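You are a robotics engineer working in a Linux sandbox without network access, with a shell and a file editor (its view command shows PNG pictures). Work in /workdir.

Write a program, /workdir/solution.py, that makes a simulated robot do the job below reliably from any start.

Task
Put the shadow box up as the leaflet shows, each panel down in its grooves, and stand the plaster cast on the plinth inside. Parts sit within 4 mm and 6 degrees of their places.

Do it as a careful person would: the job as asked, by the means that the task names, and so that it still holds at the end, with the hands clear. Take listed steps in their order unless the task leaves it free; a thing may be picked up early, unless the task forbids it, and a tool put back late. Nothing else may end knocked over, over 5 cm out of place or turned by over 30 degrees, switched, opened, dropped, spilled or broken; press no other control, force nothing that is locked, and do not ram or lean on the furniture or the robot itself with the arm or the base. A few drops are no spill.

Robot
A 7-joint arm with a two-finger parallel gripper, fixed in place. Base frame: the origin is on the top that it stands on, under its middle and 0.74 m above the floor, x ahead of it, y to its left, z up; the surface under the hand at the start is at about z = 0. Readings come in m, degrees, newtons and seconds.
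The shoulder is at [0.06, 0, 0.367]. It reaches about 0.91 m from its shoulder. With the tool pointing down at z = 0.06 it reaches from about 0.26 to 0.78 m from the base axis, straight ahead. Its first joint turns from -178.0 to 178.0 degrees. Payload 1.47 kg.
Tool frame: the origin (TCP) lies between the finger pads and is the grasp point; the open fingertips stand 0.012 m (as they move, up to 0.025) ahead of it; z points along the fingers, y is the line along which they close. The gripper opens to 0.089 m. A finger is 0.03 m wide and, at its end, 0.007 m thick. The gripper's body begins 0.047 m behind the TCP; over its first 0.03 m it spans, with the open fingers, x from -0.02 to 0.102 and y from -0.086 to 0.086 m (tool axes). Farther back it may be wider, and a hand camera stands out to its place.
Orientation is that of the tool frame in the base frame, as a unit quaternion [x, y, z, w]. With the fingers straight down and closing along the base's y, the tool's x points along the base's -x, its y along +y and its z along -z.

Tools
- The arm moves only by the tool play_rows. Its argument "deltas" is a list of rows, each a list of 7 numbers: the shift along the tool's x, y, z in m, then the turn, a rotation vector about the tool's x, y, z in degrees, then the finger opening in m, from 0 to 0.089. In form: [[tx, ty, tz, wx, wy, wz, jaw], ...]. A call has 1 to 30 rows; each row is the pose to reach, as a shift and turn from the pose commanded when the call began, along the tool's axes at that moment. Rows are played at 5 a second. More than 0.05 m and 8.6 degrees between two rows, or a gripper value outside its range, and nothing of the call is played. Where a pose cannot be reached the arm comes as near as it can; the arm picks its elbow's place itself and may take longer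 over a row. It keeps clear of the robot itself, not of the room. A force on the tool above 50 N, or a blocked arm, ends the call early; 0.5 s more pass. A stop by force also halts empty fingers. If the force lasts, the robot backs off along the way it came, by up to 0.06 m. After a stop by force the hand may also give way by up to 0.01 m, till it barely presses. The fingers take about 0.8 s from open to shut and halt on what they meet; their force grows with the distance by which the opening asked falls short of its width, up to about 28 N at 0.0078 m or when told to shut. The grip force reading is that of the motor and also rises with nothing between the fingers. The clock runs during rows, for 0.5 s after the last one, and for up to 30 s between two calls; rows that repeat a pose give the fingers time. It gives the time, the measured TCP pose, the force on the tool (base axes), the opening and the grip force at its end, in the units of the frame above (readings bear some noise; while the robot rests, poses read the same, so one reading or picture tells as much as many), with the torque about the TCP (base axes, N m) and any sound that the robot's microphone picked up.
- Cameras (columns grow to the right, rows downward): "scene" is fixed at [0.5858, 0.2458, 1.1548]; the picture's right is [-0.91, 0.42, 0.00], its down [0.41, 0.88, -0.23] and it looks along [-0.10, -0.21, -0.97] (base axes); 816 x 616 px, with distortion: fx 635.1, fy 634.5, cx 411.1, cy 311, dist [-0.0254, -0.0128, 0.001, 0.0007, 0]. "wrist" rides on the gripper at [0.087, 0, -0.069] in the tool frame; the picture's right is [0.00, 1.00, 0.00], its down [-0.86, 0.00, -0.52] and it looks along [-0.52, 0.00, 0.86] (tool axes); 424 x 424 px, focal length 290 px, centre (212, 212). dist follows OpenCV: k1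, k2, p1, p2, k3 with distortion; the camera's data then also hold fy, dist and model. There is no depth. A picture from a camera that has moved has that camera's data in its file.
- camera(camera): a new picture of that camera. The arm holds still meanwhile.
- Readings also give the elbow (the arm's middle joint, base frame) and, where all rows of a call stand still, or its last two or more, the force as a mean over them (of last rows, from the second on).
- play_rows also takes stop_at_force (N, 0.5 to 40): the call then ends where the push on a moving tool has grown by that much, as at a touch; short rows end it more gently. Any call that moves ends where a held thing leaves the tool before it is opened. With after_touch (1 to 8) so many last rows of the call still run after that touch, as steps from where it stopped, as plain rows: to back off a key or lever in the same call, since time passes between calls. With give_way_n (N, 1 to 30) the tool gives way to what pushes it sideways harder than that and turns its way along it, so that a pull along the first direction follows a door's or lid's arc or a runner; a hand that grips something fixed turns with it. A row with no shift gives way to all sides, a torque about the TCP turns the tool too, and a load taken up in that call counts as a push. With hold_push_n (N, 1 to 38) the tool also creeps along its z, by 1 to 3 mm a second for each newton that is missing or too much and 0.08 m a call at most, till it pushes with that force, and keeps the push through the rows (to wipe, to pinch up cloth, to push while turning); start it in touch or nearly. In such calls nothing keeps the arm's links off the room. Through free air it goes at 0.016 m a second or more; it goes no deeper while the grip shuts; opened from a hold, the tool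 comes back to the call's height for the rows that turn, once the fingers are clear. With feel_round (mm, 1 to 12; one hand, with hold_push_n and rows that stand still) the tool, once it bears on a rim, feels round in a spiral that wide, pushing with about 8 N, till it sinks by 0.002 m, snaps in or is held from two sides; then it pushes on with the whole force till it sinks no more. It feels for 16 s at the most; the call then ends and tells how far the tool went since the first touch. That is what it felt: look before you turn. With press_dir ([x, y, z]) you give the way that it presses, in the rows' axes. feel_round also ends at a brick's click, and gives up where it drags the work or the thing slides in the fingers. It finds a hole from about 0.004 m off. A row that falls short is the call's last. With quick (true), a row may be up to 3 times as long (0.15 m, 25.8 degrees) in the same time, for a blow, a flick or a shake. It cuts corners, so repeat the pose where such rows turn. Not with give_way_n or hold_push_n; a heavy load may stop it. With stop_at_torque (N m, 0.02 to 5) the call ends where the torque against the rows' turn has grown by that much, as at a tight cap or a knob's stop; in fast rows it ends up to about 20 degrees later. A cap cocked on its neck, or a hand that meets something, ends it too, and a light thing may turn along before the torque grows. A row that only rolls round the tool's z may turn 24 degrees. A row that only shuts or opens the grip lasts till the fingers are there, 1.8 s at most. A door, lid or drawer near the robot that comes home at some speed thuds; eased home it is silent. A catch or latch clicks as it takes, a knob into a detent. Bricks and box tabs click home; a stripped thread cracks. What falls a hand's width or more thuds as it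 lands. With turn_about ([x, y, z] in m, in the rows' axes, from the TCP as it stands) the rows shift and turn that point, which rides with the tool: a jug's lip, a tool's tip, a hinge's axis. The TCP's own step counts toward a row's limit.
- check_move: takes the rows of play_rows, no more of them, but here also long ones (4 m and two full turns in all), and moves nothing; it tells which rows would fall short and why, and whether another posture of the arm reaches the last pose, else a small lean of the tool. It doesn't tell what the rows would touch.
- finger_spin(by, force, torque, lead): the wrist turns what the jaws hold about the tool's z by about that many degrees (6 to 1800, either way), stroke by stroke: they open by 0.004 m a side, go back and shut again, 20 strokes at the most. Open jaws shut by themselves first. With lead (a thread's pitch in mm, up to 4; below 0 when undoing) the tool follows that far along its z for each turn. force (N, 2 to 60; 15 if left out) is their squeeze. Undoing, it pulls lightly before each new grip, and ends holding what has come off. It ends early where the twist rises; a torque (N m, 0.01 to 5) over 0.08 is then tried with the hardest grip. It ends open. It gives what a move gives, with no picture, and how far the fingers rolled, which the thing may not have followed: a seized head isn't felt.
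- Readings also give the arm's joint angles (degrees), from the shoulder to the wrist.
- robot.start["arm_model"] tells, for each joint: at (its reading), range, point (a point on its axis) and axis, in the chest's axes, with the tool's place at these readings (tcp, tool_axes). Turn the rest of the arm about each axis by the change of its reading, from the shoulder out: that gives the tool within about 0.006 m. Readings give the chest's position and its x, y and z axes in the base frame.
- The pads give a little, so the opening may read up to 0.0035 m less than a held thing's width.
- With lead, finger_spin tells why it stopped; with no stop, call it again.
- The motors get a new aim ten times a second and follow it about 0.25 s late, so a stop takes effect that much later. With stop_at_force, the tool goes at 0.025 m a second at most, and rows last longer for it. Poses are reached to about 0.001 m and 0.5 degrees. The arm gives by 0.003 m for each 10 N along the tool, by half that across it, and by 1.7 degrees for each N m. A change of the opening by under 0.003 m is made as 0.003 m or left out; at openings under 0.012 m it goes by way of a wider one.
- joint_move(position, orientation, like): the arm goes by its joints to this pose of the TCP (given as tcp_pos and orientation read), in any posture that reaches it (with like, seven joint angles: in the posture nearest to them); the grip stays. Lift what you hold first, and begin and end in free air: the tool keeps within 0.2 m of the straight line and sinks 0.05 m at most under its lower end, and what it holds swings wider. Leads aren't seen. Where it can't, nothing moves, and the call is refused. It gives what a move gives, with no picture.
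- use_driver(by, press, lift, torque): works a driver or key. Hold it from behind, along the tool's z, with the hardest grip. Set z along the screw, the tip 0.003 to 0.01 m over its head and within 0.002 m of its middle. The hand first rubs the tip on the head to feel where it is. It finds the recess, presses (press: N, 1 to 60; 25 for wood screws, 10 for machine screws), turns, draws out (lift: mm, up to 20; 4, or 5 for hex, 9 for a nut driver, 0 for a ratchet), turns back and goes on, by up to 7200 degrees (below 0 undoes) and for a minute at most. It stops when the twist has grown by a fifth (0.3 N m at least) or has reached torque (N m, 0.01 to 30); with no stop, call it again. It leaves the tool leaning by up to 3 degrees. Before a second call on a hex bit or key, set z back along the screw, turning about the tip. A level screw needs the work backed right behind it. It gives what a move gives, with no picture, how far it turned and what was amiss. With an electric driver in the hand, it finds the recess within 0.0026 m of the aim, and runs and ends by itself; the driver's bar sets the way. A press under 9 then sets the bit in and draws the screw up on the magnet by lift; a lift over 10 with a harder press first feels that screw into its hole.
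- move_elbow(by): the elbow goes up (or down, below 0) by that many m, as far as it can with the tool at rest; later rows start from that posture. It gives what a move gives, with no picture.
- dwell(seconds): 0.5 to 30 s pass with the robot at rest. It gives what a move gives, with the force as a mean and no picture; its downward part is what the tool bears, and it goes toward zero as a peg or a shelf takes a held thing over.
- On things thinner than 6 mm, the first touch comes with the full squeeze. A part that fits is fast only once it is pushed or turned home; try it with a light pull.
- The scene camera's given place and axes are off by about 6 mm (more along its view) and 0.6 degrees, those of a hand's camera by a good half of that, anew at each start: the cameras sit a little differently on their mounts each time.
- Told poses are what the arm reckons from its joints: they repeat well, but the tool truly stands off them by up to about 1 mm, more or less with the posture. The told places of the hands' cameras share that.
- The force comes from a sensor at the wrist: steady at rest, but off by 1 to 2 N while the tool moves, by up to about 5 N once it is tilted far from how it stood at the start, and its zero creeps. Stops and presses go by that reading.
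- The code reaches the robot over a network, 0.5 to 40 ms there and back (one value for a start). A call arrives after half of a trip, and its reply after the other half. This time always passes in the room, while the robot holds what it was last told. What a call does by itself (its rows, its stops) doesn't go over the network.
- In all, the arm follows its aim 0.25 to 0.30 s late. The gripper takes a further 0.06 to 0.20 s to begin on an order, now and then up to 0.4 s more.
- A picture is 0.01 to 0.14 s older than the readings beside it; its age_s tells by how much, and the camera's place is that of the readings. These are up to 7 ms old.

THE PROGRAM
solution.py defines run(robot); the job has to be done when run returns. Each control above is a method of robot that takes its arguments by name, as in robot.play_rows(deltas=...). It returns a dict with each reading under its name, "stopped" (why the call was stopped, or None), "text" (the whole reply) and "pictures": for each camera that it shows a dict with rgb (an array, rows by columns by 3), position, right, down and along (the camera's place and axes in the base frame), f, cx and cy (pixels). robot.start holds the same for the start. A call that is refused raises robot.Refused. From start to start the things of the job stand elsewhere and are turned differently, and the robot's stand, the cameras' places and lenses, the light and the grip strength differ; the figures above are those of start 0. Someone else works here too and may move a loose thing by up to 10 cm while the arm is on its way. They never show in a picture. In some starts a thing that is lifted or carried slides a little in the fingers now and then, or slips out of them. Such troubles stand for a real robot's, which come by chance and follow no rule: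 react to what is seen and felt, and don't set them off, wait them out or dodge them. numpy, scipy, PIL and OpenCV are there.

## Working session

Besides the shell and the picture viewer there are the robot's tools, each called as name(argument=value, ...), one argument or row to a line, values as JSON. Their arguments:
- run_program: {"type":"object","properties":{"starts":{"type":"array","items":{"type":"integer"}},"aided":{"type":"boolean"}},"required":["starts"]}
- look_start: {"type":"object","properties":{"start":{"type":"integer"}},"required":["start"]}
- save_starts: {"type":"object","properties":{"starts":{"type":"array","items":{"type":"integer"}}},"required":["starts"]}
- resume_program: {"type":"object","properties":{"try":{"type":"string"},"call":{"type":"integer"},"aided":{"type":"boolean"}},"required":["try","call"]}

Start 0 reads:
time_s: 0.0
tcp_pos: [0.4189, -0.1979, 0.3159]
orientation: [-0.001, 1.0, 0.0, 0.0]
force: [0.0, 0.0, 0.0]
wrist_torque: [0.0, 0.0, 0.0]
opening: 0.0889
gripper_force: 0.1
joint angles: [-39.2, -10.8, 9.8, 130.2, 2.1, 60.4, 149.3]
elbow: [0.063, 0.0091, 0.665]
chest position: [-0.0001, 0.0001, 0.3669]
chest axes: [[1.0, 0.0002, 0.0], [-0.0002, 1.0, 0.0], [0.0, 0.0, 1.0]]
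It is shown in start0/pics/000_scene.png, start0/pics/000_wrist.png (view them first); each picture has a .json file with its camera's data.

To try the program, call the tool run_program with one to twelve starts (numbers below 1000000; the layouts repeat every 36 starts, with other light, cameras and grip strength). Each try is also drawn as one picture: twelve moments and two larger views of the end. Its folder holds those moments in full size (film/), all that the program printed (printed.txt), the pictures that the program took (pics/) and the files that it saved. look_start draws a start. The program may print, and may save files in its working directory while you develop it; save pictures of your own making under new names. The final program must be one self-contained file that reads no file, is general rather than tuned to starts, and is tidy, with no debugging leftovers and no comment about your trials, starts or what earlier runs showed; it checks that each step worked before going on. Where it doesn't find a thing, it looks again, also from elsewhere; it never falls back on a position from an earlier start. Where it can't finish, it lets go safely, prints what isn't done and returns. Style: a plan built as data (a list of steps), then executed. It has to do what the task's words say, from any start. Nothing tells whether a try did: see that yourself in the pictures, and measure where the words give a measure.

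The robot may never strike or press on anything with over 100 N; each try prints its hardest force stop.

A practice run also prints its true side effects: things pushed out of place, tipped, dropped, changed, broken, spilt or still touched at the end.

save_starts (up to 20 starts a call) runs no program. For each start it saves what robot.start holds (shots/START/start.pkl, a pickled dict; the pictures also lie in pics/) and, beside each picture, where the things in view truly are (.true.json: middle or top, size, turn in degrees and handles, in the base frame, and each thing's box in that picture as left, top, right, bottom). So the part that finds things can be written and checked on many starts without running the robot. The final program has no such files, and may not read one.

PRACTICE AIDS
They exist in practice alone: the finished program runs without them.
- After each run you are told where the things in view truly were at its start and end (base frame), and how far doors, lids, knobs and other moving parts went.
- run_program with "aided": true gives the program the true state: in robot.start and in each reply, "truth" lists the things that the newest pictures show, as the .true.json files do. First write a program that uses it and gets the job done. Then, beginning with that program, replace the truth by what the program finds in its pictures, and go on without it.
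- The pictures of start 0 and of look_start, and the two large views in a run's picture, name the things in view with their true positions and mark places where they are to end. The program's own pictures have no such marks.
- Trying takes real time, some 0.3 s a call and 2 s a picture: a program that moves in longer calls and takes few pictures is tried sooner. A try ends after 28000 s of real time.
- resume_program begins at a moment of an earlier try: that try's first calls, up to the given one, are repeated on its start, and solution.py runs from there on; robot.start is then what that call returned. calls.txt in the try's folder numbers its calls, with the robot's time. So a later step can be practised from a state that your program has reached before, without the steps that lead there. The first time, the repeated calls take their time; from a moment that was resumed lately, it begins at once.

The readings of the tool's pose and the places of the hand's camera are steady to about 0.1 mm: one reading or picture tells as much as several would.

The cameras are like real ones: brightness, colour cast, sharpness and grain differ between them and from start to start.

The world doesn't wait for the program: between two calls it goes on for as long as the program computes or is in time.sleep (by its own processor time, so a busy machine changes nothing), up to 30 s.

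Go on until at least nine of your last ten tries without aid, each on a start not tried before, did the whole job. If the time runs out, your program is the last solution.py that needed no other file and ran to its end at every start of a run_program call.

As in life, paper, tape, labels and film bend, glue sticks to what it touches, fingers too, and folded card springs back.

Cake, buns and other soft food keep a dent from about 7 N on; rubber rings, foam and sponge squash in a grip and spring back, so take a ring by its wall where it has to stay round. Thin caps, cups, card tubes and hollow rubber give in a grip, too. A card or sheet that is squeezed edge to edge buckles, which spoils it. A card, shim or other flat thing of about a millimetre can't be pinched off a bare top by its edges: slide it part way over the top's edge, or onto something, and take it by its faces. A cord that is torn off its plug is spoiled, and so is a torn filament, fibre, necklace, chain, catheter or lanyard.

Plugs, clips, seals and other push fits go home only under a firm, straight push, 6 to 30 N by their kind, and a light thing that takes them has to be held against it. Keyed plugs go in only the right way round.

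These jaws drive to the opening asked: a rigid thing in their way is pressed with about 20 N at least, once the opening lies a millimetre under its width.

```bash
cd /workdir && ls -laR . | head -50 && cat start0/pics/*.json && nproc && python3 -c "import cv2, numpy, scipy; print(cv2.__version__, numpy.__version__, scipy.__version__)"
```

```text
.:
total 16
drwxr-xr-x  4 agent agent 4096 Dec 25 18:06 .
drwxr-xr-x 22 root  root  4096 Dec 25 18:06 ..
drwxr-xr-x  2 agent agent 4096 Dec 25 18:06 pics
drwxr-xr-x  3 agent agent 4096 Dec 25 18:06 start0

./pics:
total 8
drwxr-xr-x 2 agent agent 4096 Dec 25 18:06 .
drwxr-xr-x 4 agent agent 4096 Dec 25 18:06 ..

./start0:
total 12
drwxr-xr-x 3 agent agent 4096 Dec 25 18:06 .
drwxr-xr-x 4 agent agent 4096 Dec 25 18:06 ..
drwxr-xr-x 2 agent agent 4096 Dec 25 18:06 pics

./start0/pics:
total 896
drwxr-xr-x 2 agent agent   4096 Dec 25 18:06 .
drwxr-xr-x 3 agent agent   4096 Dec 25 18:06 ..
-rw-r--r-- 1 agent agent    276 Jan  1  1970 000_scene.json
-rw-r--r-- 1 agent agent 658320 Jan  1  1970 000_scene.png
-rw-r--r-- 1 agent agent    195 Jan  1  1970 000_wrist.json
-rw-r--r-- 1 agent agent 241453 Jan  1  1970 000_wrist.png
{"position": [0.5858, 0.2458, 1.1548], "right": [-0.9066, 0.4219, 0.0], "down": [0.4102, 0.8815, -0.2341], "along": [-0.0988, -0.2122, -0.9722], "f": 635.1, "cx": 411.1, "cy": 311.0, "fy": 634.5, "dist": [-0.0254, -0.0128, 0.001, 0.0007, 0], "model": "radial", "age_s": 0.026}{"position": [0.3316, -0.1985, 0.3852], "right": [-0.0007, 1.0, 0.0004], "down": [0.8564, 0.0005, 0.5163], "along": [0.5163, 0.0008, -0.8564], "f": 289.8, "cx": 212.0, "cy": 212.0, "age_s": 0.04}2
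4.12.0 2.3.5 1.16.1
```

View /workdir/start0/pics/000_scene.png

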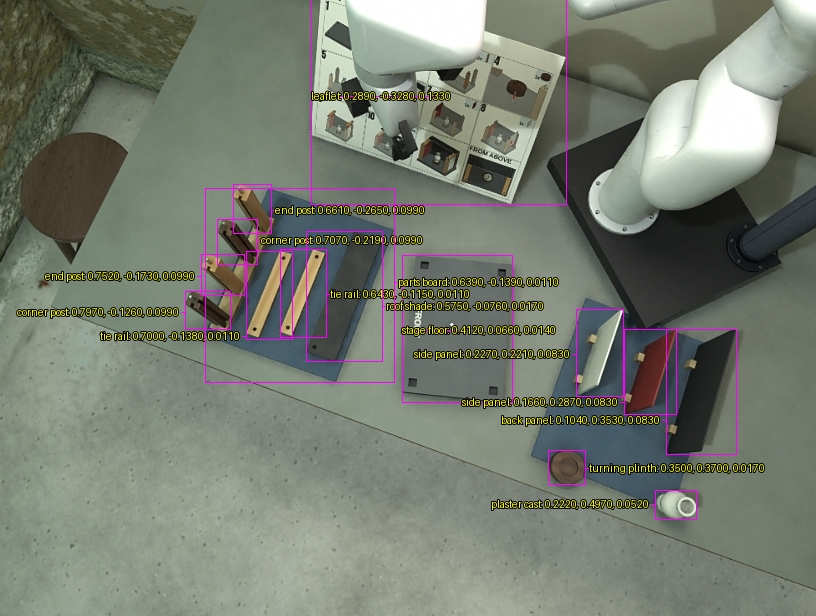

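View /workdir/start0/pics/000_wrist.png

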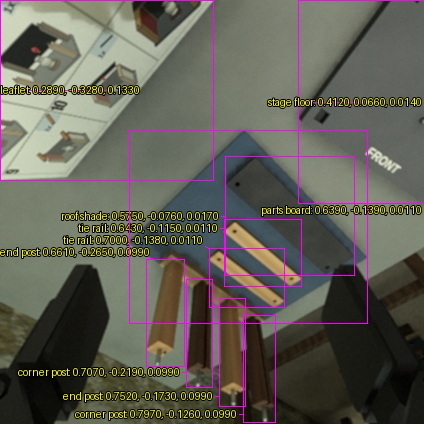

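save_starts(
  starts=[0,1,2,3,4,5,6,7,8,9,10,11,12,13,14,15,16,17,18,19],
)

```text
shots/0: start.pkl, pics/000_scene.true.json, pics/000_wrist.true.json
shots/1: start.pkl, pics/000_scene.true.json, pics/000_wrist.true.json
shots/2: start.pkl, pics/000_scene.true.json, pics/000_wrist.true.json
shots/3: start.pkl, pics/000_scene.true.json, pics/000_wrist.true.json
shots/4: start.pkl, pics/000_scene.true.json, pics/000_wrist.true.json
shots/5: start.pkl, pics/000_scene.true.json, pics/000_wrist.true.json
shots/6: start.pkl, pics/000_scene.true.json, pics/000_wrist.true.json
shots/7: start.pkl, pics/000_scene.true.json, pics/000_wrist.true.json
shots/8: start.pkl, pics/000_scene.true.json, pics/000_wrist.true.json
shots/9: start.pkl, pics/000_scene.true.json, pics/000_wrist.true.json
shots/10: start.pkl, pics/000_scene.true.json, pics/000_wrist.true.json
shots/11: start.pkl, pics/000_scene.true.json, pics/000_wrist.true.json
shots/12: start.pkl, pics/000_scene.true.json, pics/000_wrist.true.json
shots/13: start.pkl, pics/000_scene.true.json, pics/000_wrist.true.json
shots/14: start.pkl, pics/000_scene.true.json, pics/000_wrist.true.json
shots/15: start.pkl, pics/000_scene.true.json, pics/000_wrist.true.json
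shots/16: start.pkl, pics/000_scene.true.json, pics/000_wrist.true.json
shots/17: start.pkl, pics/000_scene.true.json, pics/000_wrist.true.json
shots/18: start.pkl, pics/000_scene.true.json, pics/000_wrist.true.json
shots/19: start.pkl, pics/000_scene.true.json, pics/000_wrist.true.json
```

look_start(
  start=1,
)

```text
time_s: 0.0
tcp_pos: [0.3927, 0.1703, 0.2998]
orientation: [0.0, 1.0, 0.0, 0.0]
force: [0.0, 0.0, 0.0]
wrist_torque: [0.0, 0.0, 0.0]
opening: 0.0887
gripper_force: 0.1
joint angles: [57.5, -19.0, -28.5, 138.5, -10.5, 58.8, -144.2]
elbow: [0.0531, -0.057, 0.6591]
chest position: [0.0002, 0.0, 0.3671]
chest axes: [[1.0, 0.0002, 0.0], [-0.0002, 1.0, 0.0], [0.0, 0.0, 1.0]]
pictures: runs/002_start1/pics/000_scene.png, runs/002_start1/pics/000_wrist.png
```

```bash
cd /workdir && ls -R shots/0 && cat shots/0/pics/000_scene.true.json && python3 -c "
import pickle
s=pickle.load(open('shots/0/start.pkl','rb'))
for k,v in s.items():
    if k=='pictures':
        for c,p in v.items(): print(c,{a:(b if a!='rgb' else b.shape) for a,b in p.items()})
    else: print(k,':',v)
"
```

```text
shots/0:
pics
start.pkl

shots/0/pics:
000_scene.json
000_scene.png
000_scene.true.json
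000_wrist.json
000_wrist.png
000_wrist.true.json
{"time_s": 0.0, "things": [{"name": "stage floor", "centre": [0.412, 0.066, 0.014], "size": [0.256, 0.18, 0.027], "yaw": 59.0, "tilt": 0, "foot_top_z": [0.0, 0.027], "box": [402, 255, 512, 402]}, {"name": "corner post", "centre": [0.797, -0.126, 0.099], "size": [0.024, 0.024, 0.184], "yaw": 136.0, "tilt": 0, "foot_top_z": [0.007, 0.191], "box": [185, 291, 230, 329]}, {"name": "corner post", "centre": [0.707, -0.219, 0.099], "size": [0.024, 0.024, 0.184], "yaw": 136.0, "tilt": 0, "foot_top_z": [0.007, 0.191], "box": [217, 219, 257, 264]}, {"name": "end post", "centre": [0.752, -0.173, 0.099], "size": [0.024, 0.024, 0.184], "yaw": 136.0, "tilt": 0, "foot_top_z": [0.007, 0.191], "box": [201, 254, 244, 295]}, {"name": "end post", "centre": [0.661, -0.265, 0.099], "size": [0.024, 0.024, 0.184], "yaw": 136.0, "tilt": 0, "foot_top_z": [0.007, 0.191], "box": [233, 184, 271, 233]}, {"name": "back panel", "centre": [0.104, 0.353, 0.083], "size": [0.206, 0.004, 0.149], "yaw": -137.0, "tilt": 2, "foot_top_z": [0.008, 0.157], "box": [666, 329, 736, 454]}, {"name": "side panel", "centre": [0.166, 0.287, 0.083], "size": [0.13, 0.004, 0.149], "yaw": -137.0, "tilt": 2, "foot_top_z": [0.008, 0.157], "box": [624, 329, 676, 414]}, {"name": "side panel", "centre": [0.227, 0.221, 0.083], "size": [0.13, 0.004, 0.149], "yaw": -137.0, "tilt": 2, "foot_top_z": [0.008, 0.157], "box": [576, 309, 623, 396]}, {"name": "tie rail", "centre": [0.7, -0.138, 0.011], "size": [0.168, 0.024, 0.01], "yaw": 46.0, "tilt": 0, "foot_top_z": [0.006, 0.016], "box": [246, 251, 292, 339]}, {"name": "tie rail", "centre": [0.643, -0.115, 0.011], "size": [0.168, 0.024, 0.01], "yaw": -134.0, "tilt": 0, "foot_top_z": [0.006, 0.016], "box": [280, 249, 326, 337]}, {"name": "roof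 shade", "centre": [0.575, -0.076, 0.017], "size": [0.244, 0.056, 0.006], "yaw": -134.0, "tilt": 0, "foot_top_z": [0.014, 0.02], "box": [306, 231, 382, 361]}, {"name": "turning plinth", "centre": [0.35, 0.37, 0.017], "size": [0.058, 0.058, 0.022], "yaw": 143.0, "tilt": 0, "foot_top_z": [0.006, 0.028], "box": [548, 450, 585, 484]}, {"name": "plaster cast", "centre": [0.222, 0.497, 0.052], "size": [0.046, 0.046, 0.091], "yaw": 5.0, "tilt": 0, "foot_top_z": [0.006, 0.097], "box": [655, 490, 696, 519]}, {"name": "leaflet", "centre": [0.289, -0.328, 0.133], "size": [0.42, 0.193, 0.265], "yaw": 134.0, "tilt": 0, "foot_top_z": [0.0, 0.265], "box": [311, -8, 566, 204]}, {"name": "parts board", "centre": [0.639, -0.139, 0.011], "size": [0.26, 0.31, 0.021], "yaw": 136.0, "tilt": 0, "foot_top_z": [0.0, 0.021], "box": [205, 188, 394, 382]}]}stopped : None
text : time_s: 0.0
tcp_pos: [0.4189, -0.1979, 0.3159]
orientation: [-0.001, 1.0, 0.0, 0.0]
force: [0.0, 0.0, 0.0]
wrist_torque: [0.0, 0.0, 0.0]
opening: 0.0889
gripper_force: 0.1
joint angles: [-39.2, -10.8, 9.8, 130.2, 2.1, 60.4, 149.3]
elbow: [0.063, 0.0091, 0.665]
chest position: [-0.0001, 0.0001, 0.3669]
chest axes: [[1.0, 0.0002, 0.0], [-0.0002, 1.0, 0.0], [0.0, 0.0, 1.0]]
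time_s : 0.0
tcp_pos : [0.4189, -0.1979, 0.3159]
orientation : [-0.001, 1.0, 0.0, 0.0]
force : [0.0, 0.0, 0.0]
wrist_torque : [0.0, 0.0, 0.0]
opening : 0.0889
gripper_force : 0.1
joint angles : [-39.2, -10.8, 9.8, 130.2, 2.1, 60.4, 149.3]
elbow : [0.063, 0.0091, 0.665]
chest position : [-0.0001, 0.0001, 0.3669]
chest axes : [[1.0, 0.0002, 0.0], [-0.0002, 1.0, 0.0], [0.0, 0.0, 1.0]]
scene {'position': array([0.5858, 0.2458, 1.1548]), 'right': array([-0.9066,  0.4219,  0.    ]), 'down': array([ 0.4102,  0.8815, -0.2341]), 'along': array([-0.0988, -0.2122, -0.9722]), 'f': 635.1, 'cx': 411.1, 'cy': 311.0, 'fy': 634.5, 'dist': array([-0.0254, -0.0128,  0.001 ,  0.0007,  0.    ]), 'model': 'radial', 'age_s': 0.026, 'rgb': (616, 816, 3)}
wrist {'position': array([ 0.3316, -0.1985,  0.3852]), 'right': array([-7.e-04,  1.e+00,  4.e-04]), 'down': array([8.564e-01, 5.000e-04, 5.163e-01]), 'along': array([ 5.163e-01,  8.000e-04, -8.564e-01]), 'f': 289.8, 'cx': 212.0, 'cy': 212.0, 'age_s': 0.04, 'rgb': (424, 424, 3)}
arm_model : {'at': [-39.19, -10.79, 9.8, 130.24, 2.09, 60.39, 149.34], 'range': [[-175.0, 175.0], [-116.0, 118.0], [-175.0, 175.0], [-3.0, 181.0], [-175.0, 175.0], [-95.0, 178.0], [-175.0, 175.0]], 'point': [[0.06, 0.0, 0.0], [0.06, 0.0, 0.0], [0.0175, 0.0347, 0.2879], [0.0625, 0.0095, 0.2975], [0.3533, -0.1592, 0.1958], [0.3533, -0.1592, 0.1958], [0.4187, -0.1979, 0.0988]], 'axis': [[0.0, 0.0, 1.0], [0.6319, 0.7751, 0.0], [-0.1451, 0.1183, 0.9823], [0.4931, 0.8694, -0.0319], [0.7485, -0.4426, -0.4938], [0.5089, 0.8608, -0.0002], [0.0002, -0.0003, -1.0]], 'slides': [False, False, False, False, False, False, False], 'tcp': [0.4187, -0.1979, -0.051], 'tool_axes': [[-1.0, -0.0012, -0.0002], [-0.0012, 1.0, -0.0003], [0.0002, -0.0003, -1.0]]}
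```

View /workdir/runs/002_start1/pics/000_scene.png

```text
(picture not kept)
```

View /workdir/shots/0/pics/000_scene.png

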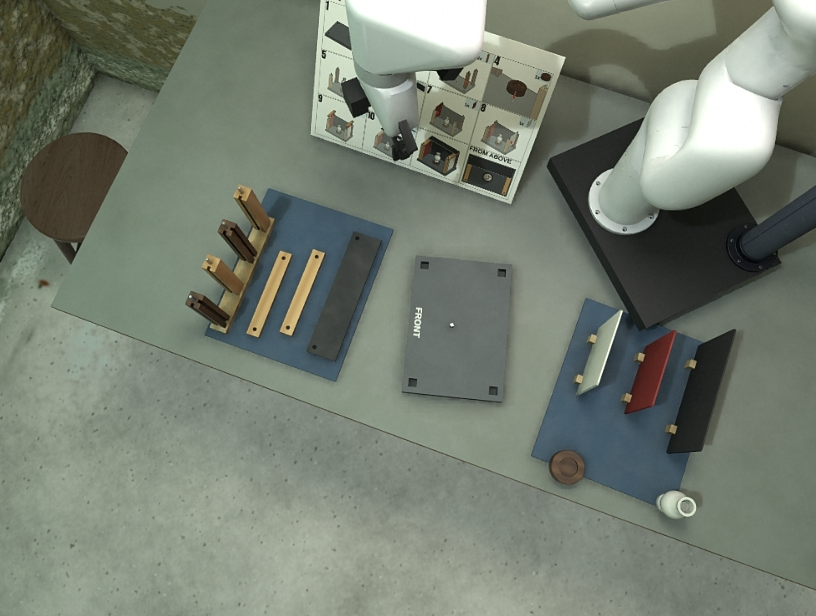

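save_starts(
  starts=[20,21,22,23,24,25,26,27,28,29,30,31,32,33,34,35],
)

```text
shots/20: start.pkl, pics/000_scene.true.json, pics/000_wrist.true.json
shots/21: start.pkl, pics/000_scene.true.json, pics/000_wrist.true.json
shots/22: start.pkl, pics/000_scene.true.json, pics/000_wrist.true.json
shots/23: start.pkl, pics/000_scene.true.json, pics/000_wrist.true.json
shots/24: start.pkl, pics/000_scene.true.json, pics/000_wrist.true.json
shots/25: start.pkl, pics/000_scene.true.json, pics/000_wrist.true.json
shots/26: start.pkl, pics/000_scene.true.json, pics/000_wrist.true.json
shots/27: start.pkl, pics/000_scene.true.json, pics/000_wrist.true.json
shots/28: start.pkl, pics/000_scene.true.json, pics/000_wrist.true.json
shots/29: start.pkl, pics/000_scene.true.json, pics/000_wrist.true.json
shots/30: start.pkl, pics/000_scene.true.json, pics/000_wrist.true.json
shots/31: start.pkl, pics/000_scene.true.json, pics/000_wrist.true.json
shots/32: start.pkl, pics/000_scene.true.json, pics/000_wrist.true.json
shots/33: start.pkl, pics/000_scene.true.json, pics/000_wrist.true.json
shots/34: start.pkl, pics/000_scene.true.json, pics/000_wrist.true.json
shots/35: start.pkl, pics/000_scene.true.json, pics/000_wrist.true.json
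```

```bash
cd /workdir && mkdir -p tmp && cat > mont.py <<'E'
import sys,cv2,numpy as np
def mont(files,out,cols,scale=1.0,labels=None):
    ims=[]
    for i,f in enumerate(files):
        im=cv2.imread(f) if isinstance(f,str) else f.copy()
        if scale!=1: im=cv2.resize(im,None,fx=scale,fy=scale,interpolation=cv2.INTER_AREA if scale<1 else cv2.INTER_CUBIC)
        cv2.putText(im,str(labels[i] if labels else i),(5,20),0,0.7,(0,255,255),2)
        ims.append(im)
    h=max(i.shape[0] for i in ims); w=max(i.shape[1] for i in ims)
    rows=(len(ims)+cols-1)//cols
    M=np.zeros((rows*h,cols*w,3),np.uint8)
    for i,im in enumerate(ims):
        M[i//cols*h:i//cols*h+im.shape[0],i%cols*w:i%cols*w+im.shape[1]]=im
    cv2.imwrite(out,M)
if __name__=='__main__':
    mont(sys.argv[4:],sys.argv[1],int(sys.argv[2]),float(sys.argv[3]))
E
python3 -c "
from mont import mont
mont([f'shots/{i}/pics/000_scene.png' for i in range(2,11)],'tmp/m1.png',3,0.8,list(range(2,11)))
mont([f'shots/{i}/pics/000_scene.png' for i in range(11,20)],'tmp/m2.png',3,0.8,list(range(11,20)))
"
```

```text
(no output)
```

View /workdir/tmp/m1.png

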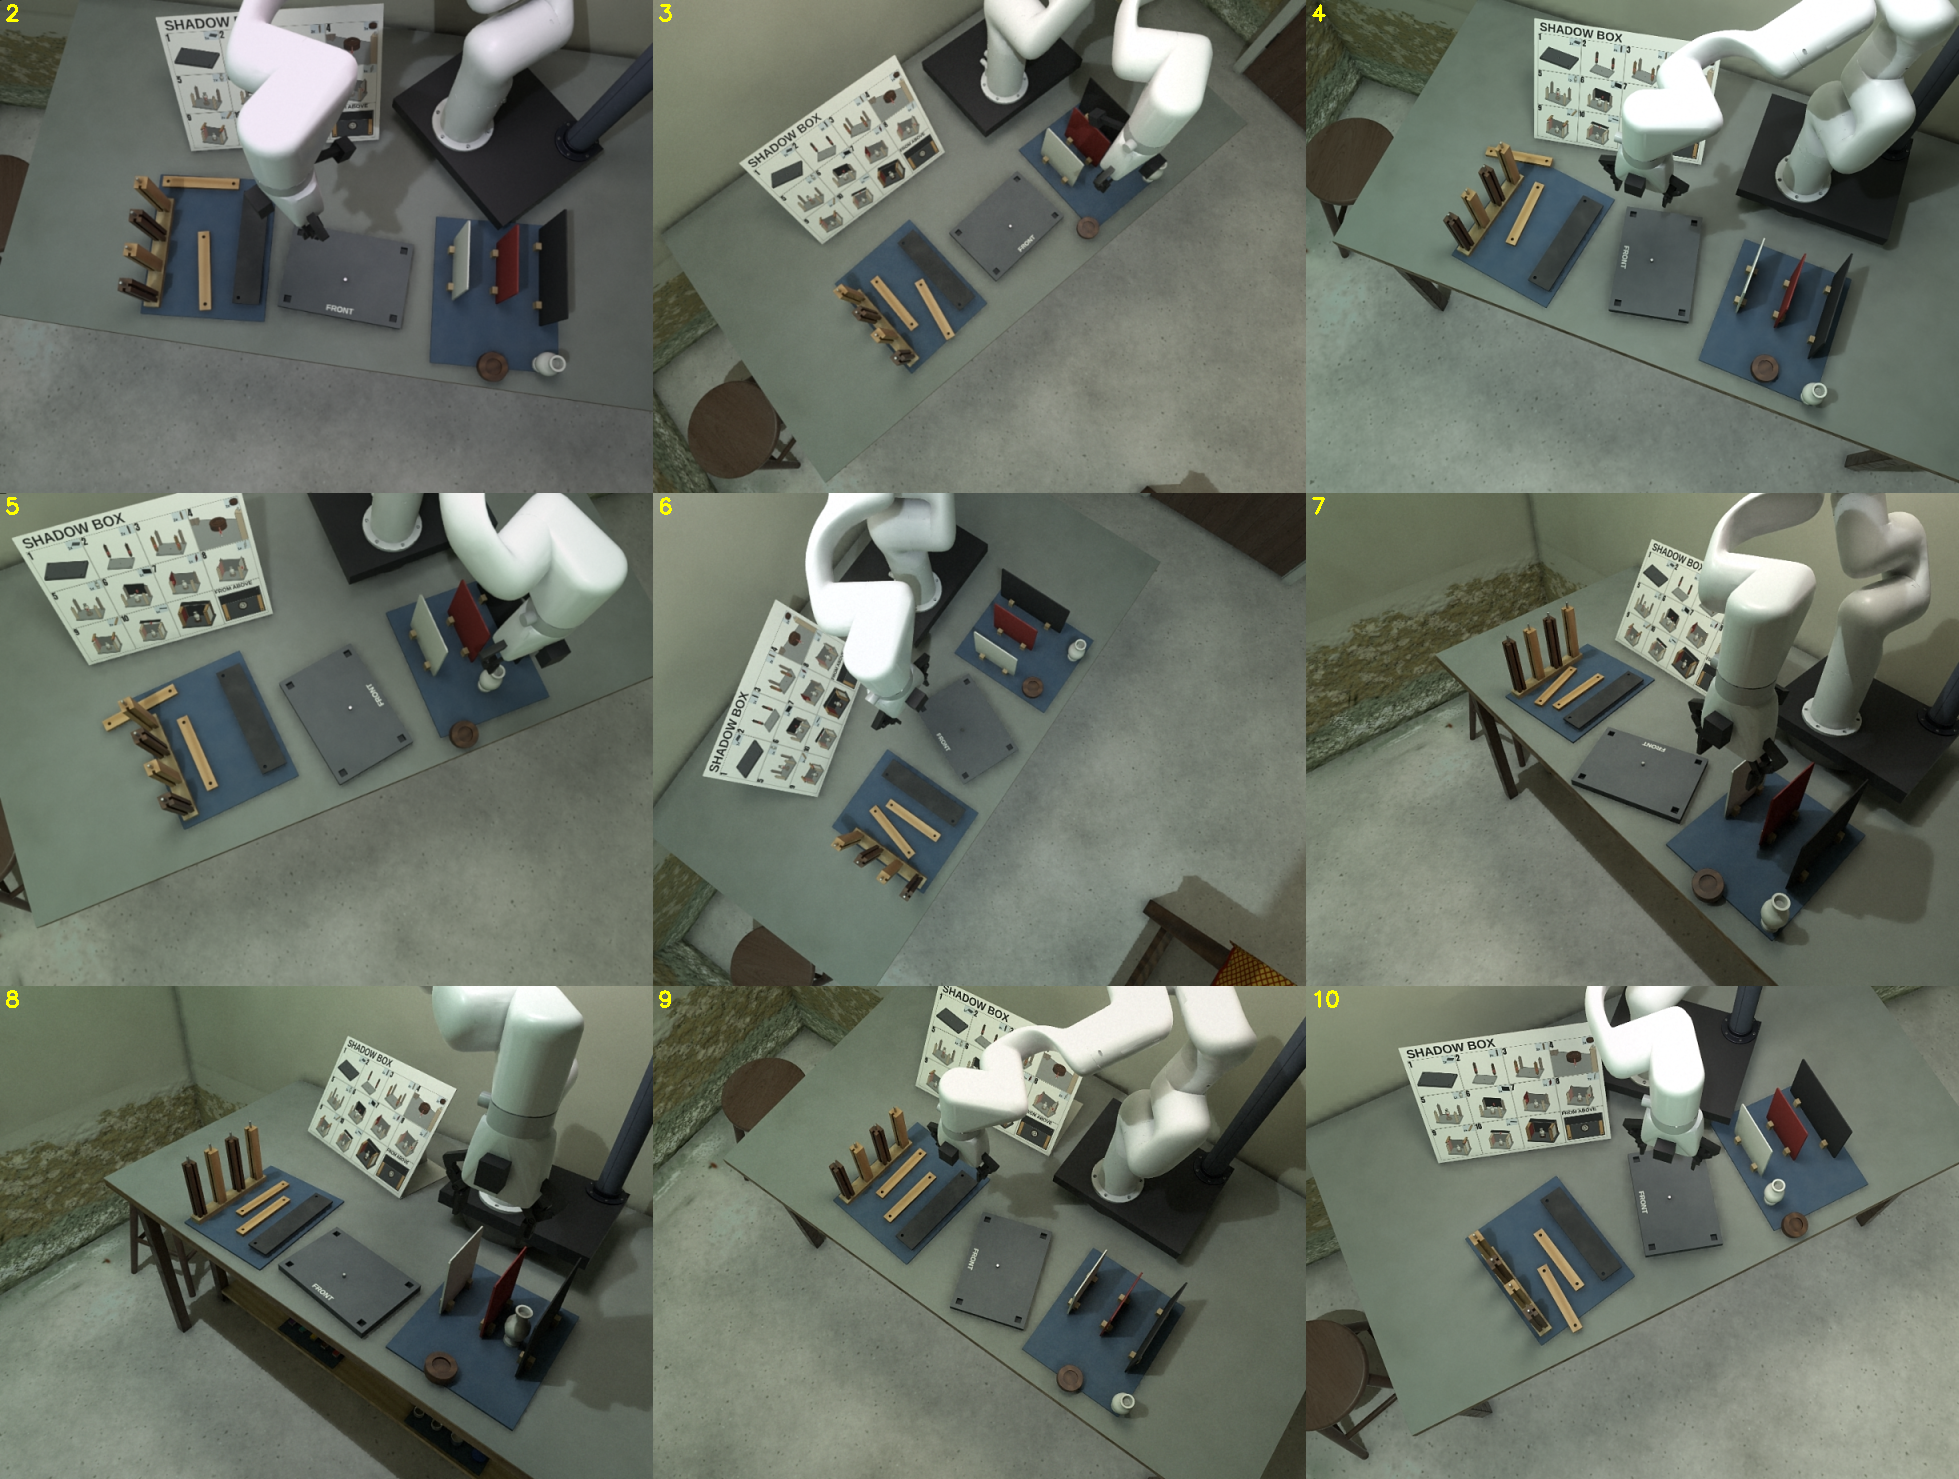

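```bash
cd /workdir && cat > tr.py <<'E'
import json,pickle,numpy as np
def truth(i):
    out=[]
    for c in('scene','wrist'):
        for t in json.load(open(f'shots/{i}/pics/000_{c}.true.json'))['things']:
            if not any(o['name']==t['name'] and np.allclose(o['centre'],t['centre']) for o in out): out.append(t)
    return out
def start(i): return pickle.load(open(f'shots/{i}/start.pkl','rb'))
E
python3 -c "
from tr import *
names=['stage floor','corner post','end post','back panel','side panel','tie rail','roof shade','turning plinth','plaster cast','leaflet']
for i in range(36):
    T=truth(i); s=start(i)
    f=lambda n:' '.join('(%d,%d|%d)'%(t['centre'][0]*1000,t['centre'][1]*1000,t['yaw']) for t in T if t['name']==n)
    print(i,'F',f('stage floor'),'C',f('corner post'),'E',f('end post'),'R',f('tie rail'),'S',f('roof shade'))
    print('    B',f('back panel'),'P',f('side panel'),'pl',f('turning plinth'),'ca',f('plaster cast'),'L',f('leaflet'))
sz={}
for i in range(36):
    for t in truth(i): sz.setdefault(t['name'],set()).add((tuple(t['size']),tuple(t['foot_top_z']),t['tilt']))
for k,v in sz.items(): print(k,v)
"
```

```text
0 F (412,66|59) C (797,-126|136) (707,-219|136) E (752,-173|136) (661,-265|136) R (700,-138|46) (643,-115|-134) S (575,-76|-134)
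    B (104,353|-137) P (166,287|-137) (227,221|-137) pl (350,370|143) ca (222,497|5) L (289,-328|134)
1 F (434,99|112) C (794,-132|138) (707,-229|138) E (751,-181|138) (664,-277|138) R (705,-172|-130) (741,-22|-31) S (570,-92|-132)
    B (121,366|-134) P (186,304|-134) (251,242|-134) pl (244,490|126) ca (274,397|47) L 
2 F (431,97|133) C (780,-105|140) (696,-204|140) E (738,-155|140) (653,-254|140) R (561,-256|-39) (662,-89|58) S (555,-71|-130)
    B (111,341|-132) P (178,281|-132) (245,221|-132) pl (311,421|-15) ca (229,477|86) L (308,-301|147)
3 F (348,-230|94) C (454,-640|93) (325,-647|93) E (390,-643|93) (260,-651|93) R (323,-589|2) (402,-518|171) S (324,-453|-177)
    B (315,158|180) P (315,68|180) (315,-22|180) pl (494,-70|179) ca (493,163|-102) L 
4 F (339,-246|12) C (459,-667|82) (330,-649|82) E (395,-658|82) (266,-639|82) R (201,-657|-82) (335,-578|-180) S (368,-458|172)
    B (327,139|178) P (324,49|178) (322,-41|178) pl (485,55|-39) ca (508,161|-72) L (1,-459|101)
5 F (383,-239|-172) C (451,-616|94) (321,-624|94) E (386,-620|94) (256,-628|94) R (347,-560|-176) (208,-641|98) S (319,-429|-176)
    B (320,151|179) P (318,61|179) (316,-29|179) pl (523,-26|-78) ca (440,66|124) L 
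6 F (368,-227|-23) C (492,-634|90) (362,-634|90) E (427,-634|90) (297,-633|90) R (363,-573|165) (392,-516|180) S (373,-440|180)
    B (330,151|179) P (329,61|179) (328,-29|179) pl (456,-29|-143) ca (501,117|-31) L (-14,-441|106)
7 F (422,-228|-67) C (470,-644|97) (341,-659|97) E (406,-652|97) (277,-667|97) R (387,-598|20) (357,-538|-173) S (328,-465|-173)
    B (315,158|180) P (315,68|180) (315,-22|180) pl (519,59|-29) ca (490,179|-123) L 
8 F (419,-174|83) C (497,-574|92) (367,-578|92) E (432,-576|92) (302,-580|92) R (347,-509|180) (393,-459|-178) S (371,-384|-178)
    B (315,208|180) P (315,118|180) (315,28|180) pl (492,98|135) ca (345,170|-176) L 
9 F (379,-108|18) C (448,-532|85) (319,-520|85) E (384,-526|85) (254,-514|85) R (320,-466|-3) (360,-405|175) S (347,-328|175)
    B (315,258|180) P (315,168|180) (315,78|180) pl (504,166|67) ca (489,287|-148) L (-27,-406|94)
10 F (331,145|28) C (709,-44|146) (636,-151|146) E (673,-98|146) (599,-205|146) R (638,-27|-131) (555,-60|-124) S (481,-34|-124)
    B (40,405|-135) P (104,341|-135) (168,278|-135) pl (308,429|-128) ca (260,361|127) L 
11 F (449,89|-123) C (806,-102|140) (722,-201|140) E (764,-152|140) (681,-251|140) R (713,-99|41) (580,-167|44) S (580,-69|-130)
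    B (135,348|-142) P (191,278|-142) (247,207|-142) pl (399,305|57) ca (273,340|-56) L 
12 F (392,-165|-92) C (484,-593|91) (354,-596|91) E (419,-594|91) (289,-597|91) R (383,-533|-179) (203,-556|60) S (360,-401|-179)
    B (315,208|180) P (315,118|180) (315,28|180) pl (525,91|-53) ca (467,184|169) L 
13 F (439,111|87) C (793,-144|130) (693,-228|130) E (743,-186|130) (643,-269|130) R (579,-245|-133) (544,-212|41) S (576,-72|-140)
    B (114,343|-134) P (179,280|-134) (243,217|-134) pl (378,340|146) ca (228,443|59) L (320,-316|140)
14 F (427,89|-38) C (787,-120|135) (695,-212|135) E (741,-166|135) (649,-258|135) R (662,-187|-132) (595,-325|123) S (564,-68|-135)
    B (115,359|-141) P (172,289|-141) (228,219|-141) pl (368,320|53) ca (260,372|-54) L (365,-330|140)
15 F (315,-252|-170) C (477,-635|91) (347,-636|91) E (412,-636|91) (282,-637|91) R (190,-584|96) (336,-525|-170) S (355,-442|-179)
    B (317,163|-176) P (324,73|-176) (331,-16|-176) pl (497,25|-32) ca (503,195|-46) L (-3,-391|91)
16 F (357,-140|1) C (500,-540|99) (371,-561|99) E (435,-550|99) (307,-572|99) R (391,-495|-171) (386,-426|-176) S (350,-368|-171)
    B (318,239|-176) P (323,149|-176) (329,60|-176) pl (495,271|27) ca (444,139|93) L (-29,-384|84)
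17 F (416,60|40) C (790,-121|135) (698,-213|135) E (744,-167|135) (652,-259|135) R (731,-123|44) (572,-296|-31) S (568,-69|-135)
    B (138,348|-140) P (196,279|-140) (254,210|-140) pl (347,364|48) ca (139,514|32) L (383,-348|132)
18 F (423,98|159) C (815,-123|133) (720,-211|133) E (767,-167|133) (672,-255|133) R (613,-288|-41) (690,-127|10) S (595,-62|-137)
    B (118,365|-140) P (176,296|-140) (234,227|-140) pl (291,379|178) ca (229,463|110) L 
19 F (360,-109|-3) C (496,-549|87) (366,-542|87) E (431,-546|87) (302,-539|87) R (362,-497|-177) (367,-430|-9) S (386,-349|177)
    B (325,266|178) P (322,176|178) (319,86|178) pl (488,298|-73) ca (453,133|132) L (79,-366|86)
20 F (369,-201|-176) C (484,-624|88) (354,-620|88) E (419,-622|88) (289,-618|88) R (372,-517|161) (200,-566|65) S (369,-426|178)
    B (315,158|180) P (315,68|180) (315,-22|180) pl (520,19|53) ca (478,154|28) L (8,-412|86)
21 F (416,112|-54) C (797,-117|137) (709,-213|137) E (753,-165|137) (665,-261|137) R (731,-101|-129) (606,-167|-132) S (573,-74|-133)
    B (98,360|-134) P (227,234|-134) pl (335,366|115) ca (223,422|47) L 
22 F (361,-119|173) C (454,-537|89) (324,-534|89) E (389,-536|89) (259,-533|89) R (356,-473|179) (265,-419|177) S (338,-340|179)
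    B (315,258|180) P (315,168|180) (315,78|180) pl (522,139|36) ca (504,238|-116) L 
23 F (393,-247|9) C (475,-634|90) (345,-634|90) E (410,-634|90) (280,-634|90) R (365,-560|-163) (185,-586|115) S (355,-440|180)
    B (315,158|180) P (315,68|180) (315,-22|180) pl (523,-45|-58) ca (468,75|31) L 
24 F (279,-132|158) C (422,-566|93) (292,-573|93) E (357,-569|93) (227,-576|93) R (335,-519|0) (362,-438|-1) S (292,-378|-177)
    B (284,248|-177) P (289,158|-177) (294,68|-177) pl (427,77|11) ca (303,122|6) L 
25 F (318,-227|91) C (447,-661|85) (317,-651|85) E (382,-656|85) (253,-645|85) R (496,-425|87) (414,-545|166) S (343,-458|175)
    B (315,158|180) P (315,68|180) (315,-22|180) pl (478,-19|112) ca (508,76|104) L 
26 F (352,-241|94) C (476,-650|85) (346,-639|85) E (411,-644|85) (281,-633|85) R (249,-565|-16) (341,-513|-4) S (373,-446|175)
    B (326,155|-177) P (331,65|-177) (336,-25|-177) pl (464,22|5) ca (304,276|-174) L 
27 F (393,-178|90) C (463,-618|81) (335,-597|81) E (399,-607|81) (270,-587|81) R (323,-532|-175) (383,-485|171) S (376,-407|171)
    B (324,228|177) P (319,138|177) (315,48|177) pl (522,81|-105) ca (507,2|108) L (24,-398|96)
28 F (361,-256|-91) C (466,-653|90) (336,-654|90) E (401,-654|90) (271,-655|90) R (365,-592|-180) (365,-536|-180) S (344,-460|-180)
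    B (338,133|178) P (335,43|178) (333,-47|178) pl (519,-12|-130) ca (500,144|135) L 
29 F (392,-236|-8) C (469,-627|90) (339,-628|90) E (404,-628|90) (274,-629|90) R (518,-520|90) (368,-510|-180) S (347,-434|-180)
    B (315,158|180) P (315,68|180) (315,-22|180) pl (434,-46|130) ca (501,147|-138) L 
30 F (329,128|-131) C (720,-88|132) (623,-175|132) E (671,-132|132) (574,-218|132) R (526,-256|145) (627,-26|-160) S (501,-23|-138)
    B (41,406|-136) P (104,342|-136) (167,277|-136) pl (293,417|-144) ca (175,451|131) L (318,-271|134)
31 F (325,-244|60) C (452,-668|87) (322,-660|87) E (387,-664|87) (257,-656|87) R (259,-601|-14) (359,-544|177) S (344,-467|177)
    B (315,155|-178) P (318,65|-178) (322,-25|-178) pl (521,-18|-28) ca (232,275|-174) L 
32 F (379,-229|88) C (457,-629|90) (327,-629|90) E (392,-629|90) (262,-628|90) R (518,-412|-93) (280,-533|-30) S (338,-435|180)
    B (324,153|180) P (324,63|180) (323,-27|180) pl (453,-14|-46) ca (494,115|52) L 
33 F (388,-206|180) C (492,-647|91) (362,-649|91) E (427,-648|91) (297,-650|91) R (391,-586|-179) (211,-493|-83) S (369,-455|-179)
    B (314,199|-175) P (322,109|-175) (329,19|-175) pl (443,35|-163) ca (295,160|-177) L 
34 F (369,82|67) C (789,-157|121) (678,-224|121) E (733,-190|121) (622,-257|121) R (615,-200|30) (668,-122|-148) S (586,-52|-149)
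    B (95,373|-139) P (154,305|-139) (214,237|-139) pl (349,352|117) ca (77,302|36) L (375,-351|129)
35 F (352,-227|-105) C (460,-627|90) (330,-627|90) E (395,-627|90) (265,-627|90) R (361,-565|180) (519,-455|87) S (341,-433|180)
    B (315,158|180) P (315,68|180) (315,-22|180) pl (485,23|-76) ca (153,264|124) L (-3,-394|85)
stage floor {((0.256, 0.18, 0.027), (0.0, 0.027), 0)}
corner post {((0.024, 0.024, 0.184), (0.007, 0.191), 0)}
end post {((0.024, 0.024, 0.184), (0.007, 0.191), 0)}
back panel {((0.206, 0.004, 0.149), (0.008, 0.157), 2)}
side panel {((0.13, 0.004, 0.149), (0.008, 0.157), 2)}
tie rail {((0.168, 0.024, 0.01), (0.0, 0.01), 0), ((0.168, 0.024, 0.01), (0.0, 0.022), 4), ((0.168, 0.024, 0.01), (0.0, 0.021), 6), ((0.168, 0.024, 0.01), (0.0, 0.018), 11), ((0.168, 0.024, 0.01), (0.0, 0.021), 15), ((0.168, 0.024, 0.01), (0.0, 0.019), 6), ((0.168, 0.024, 0.01), (0.0, 0.02), 10), ((0.168, 0.024, 0.01), (0.0, 0.02), 6), ((0.168, 0.024, 0.01), (0.006, 0.016), 0), ((0.168, 0.024, 0.01), (0.0, 0.018), 9), ((0.168, 0.024, 0.01), (0.0, 0.021), 4), ((0.168, 0.024, 0.01), (0.0, 0.021), 10)}
roof shade {((0.244, 0.056, 0.006), (0.014, 0.02), 0)}
turning plinth {((0.058, 0.058, 0.022), (-0.002, 0.032), 9), ((0.058, 0.058, 0.022), (0.006, 0.028), 0), ((0.058, 0.058, 0.022), (-0.001, 0.032), 9), ((0.058, 0.058, 0.022), (-0.002, 0.032), 8), ((0.058, 0.058, 0.022), (-0.002, 0.033), 9), ((0.058, 0.058, 0.022), (-0.001, 0.031), 9), ((0.058, 0.058, 0.022), (0.0, 0.031), 9), ((0.058, 0.058, 0.022), (-0.002, 0.035), 11)}
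plaster cast {((0.046, 0.046, 0.091), (-0.01, 0.056), 95), ((0.046, 0.046, 0.091), (-0.008, 0.055), 80), ((0.046, 0.046, 0.091), (0.006, 0.097), 0), ((0.046, 0.046, 0.091), (-0.01, 0.055), 95), ((0.046, 0.046, 0.091), (-0.012, 0.057), 81)}
leaflet {((0.42, 0.193, 0.265), (0.0, 0.265), 0)}
parts board {((0.26, 0.31, 0.028), (0.0, 0.028), 0), ((0.26, 0.31, 0.021), (0.0, 0.021), 0)}
```

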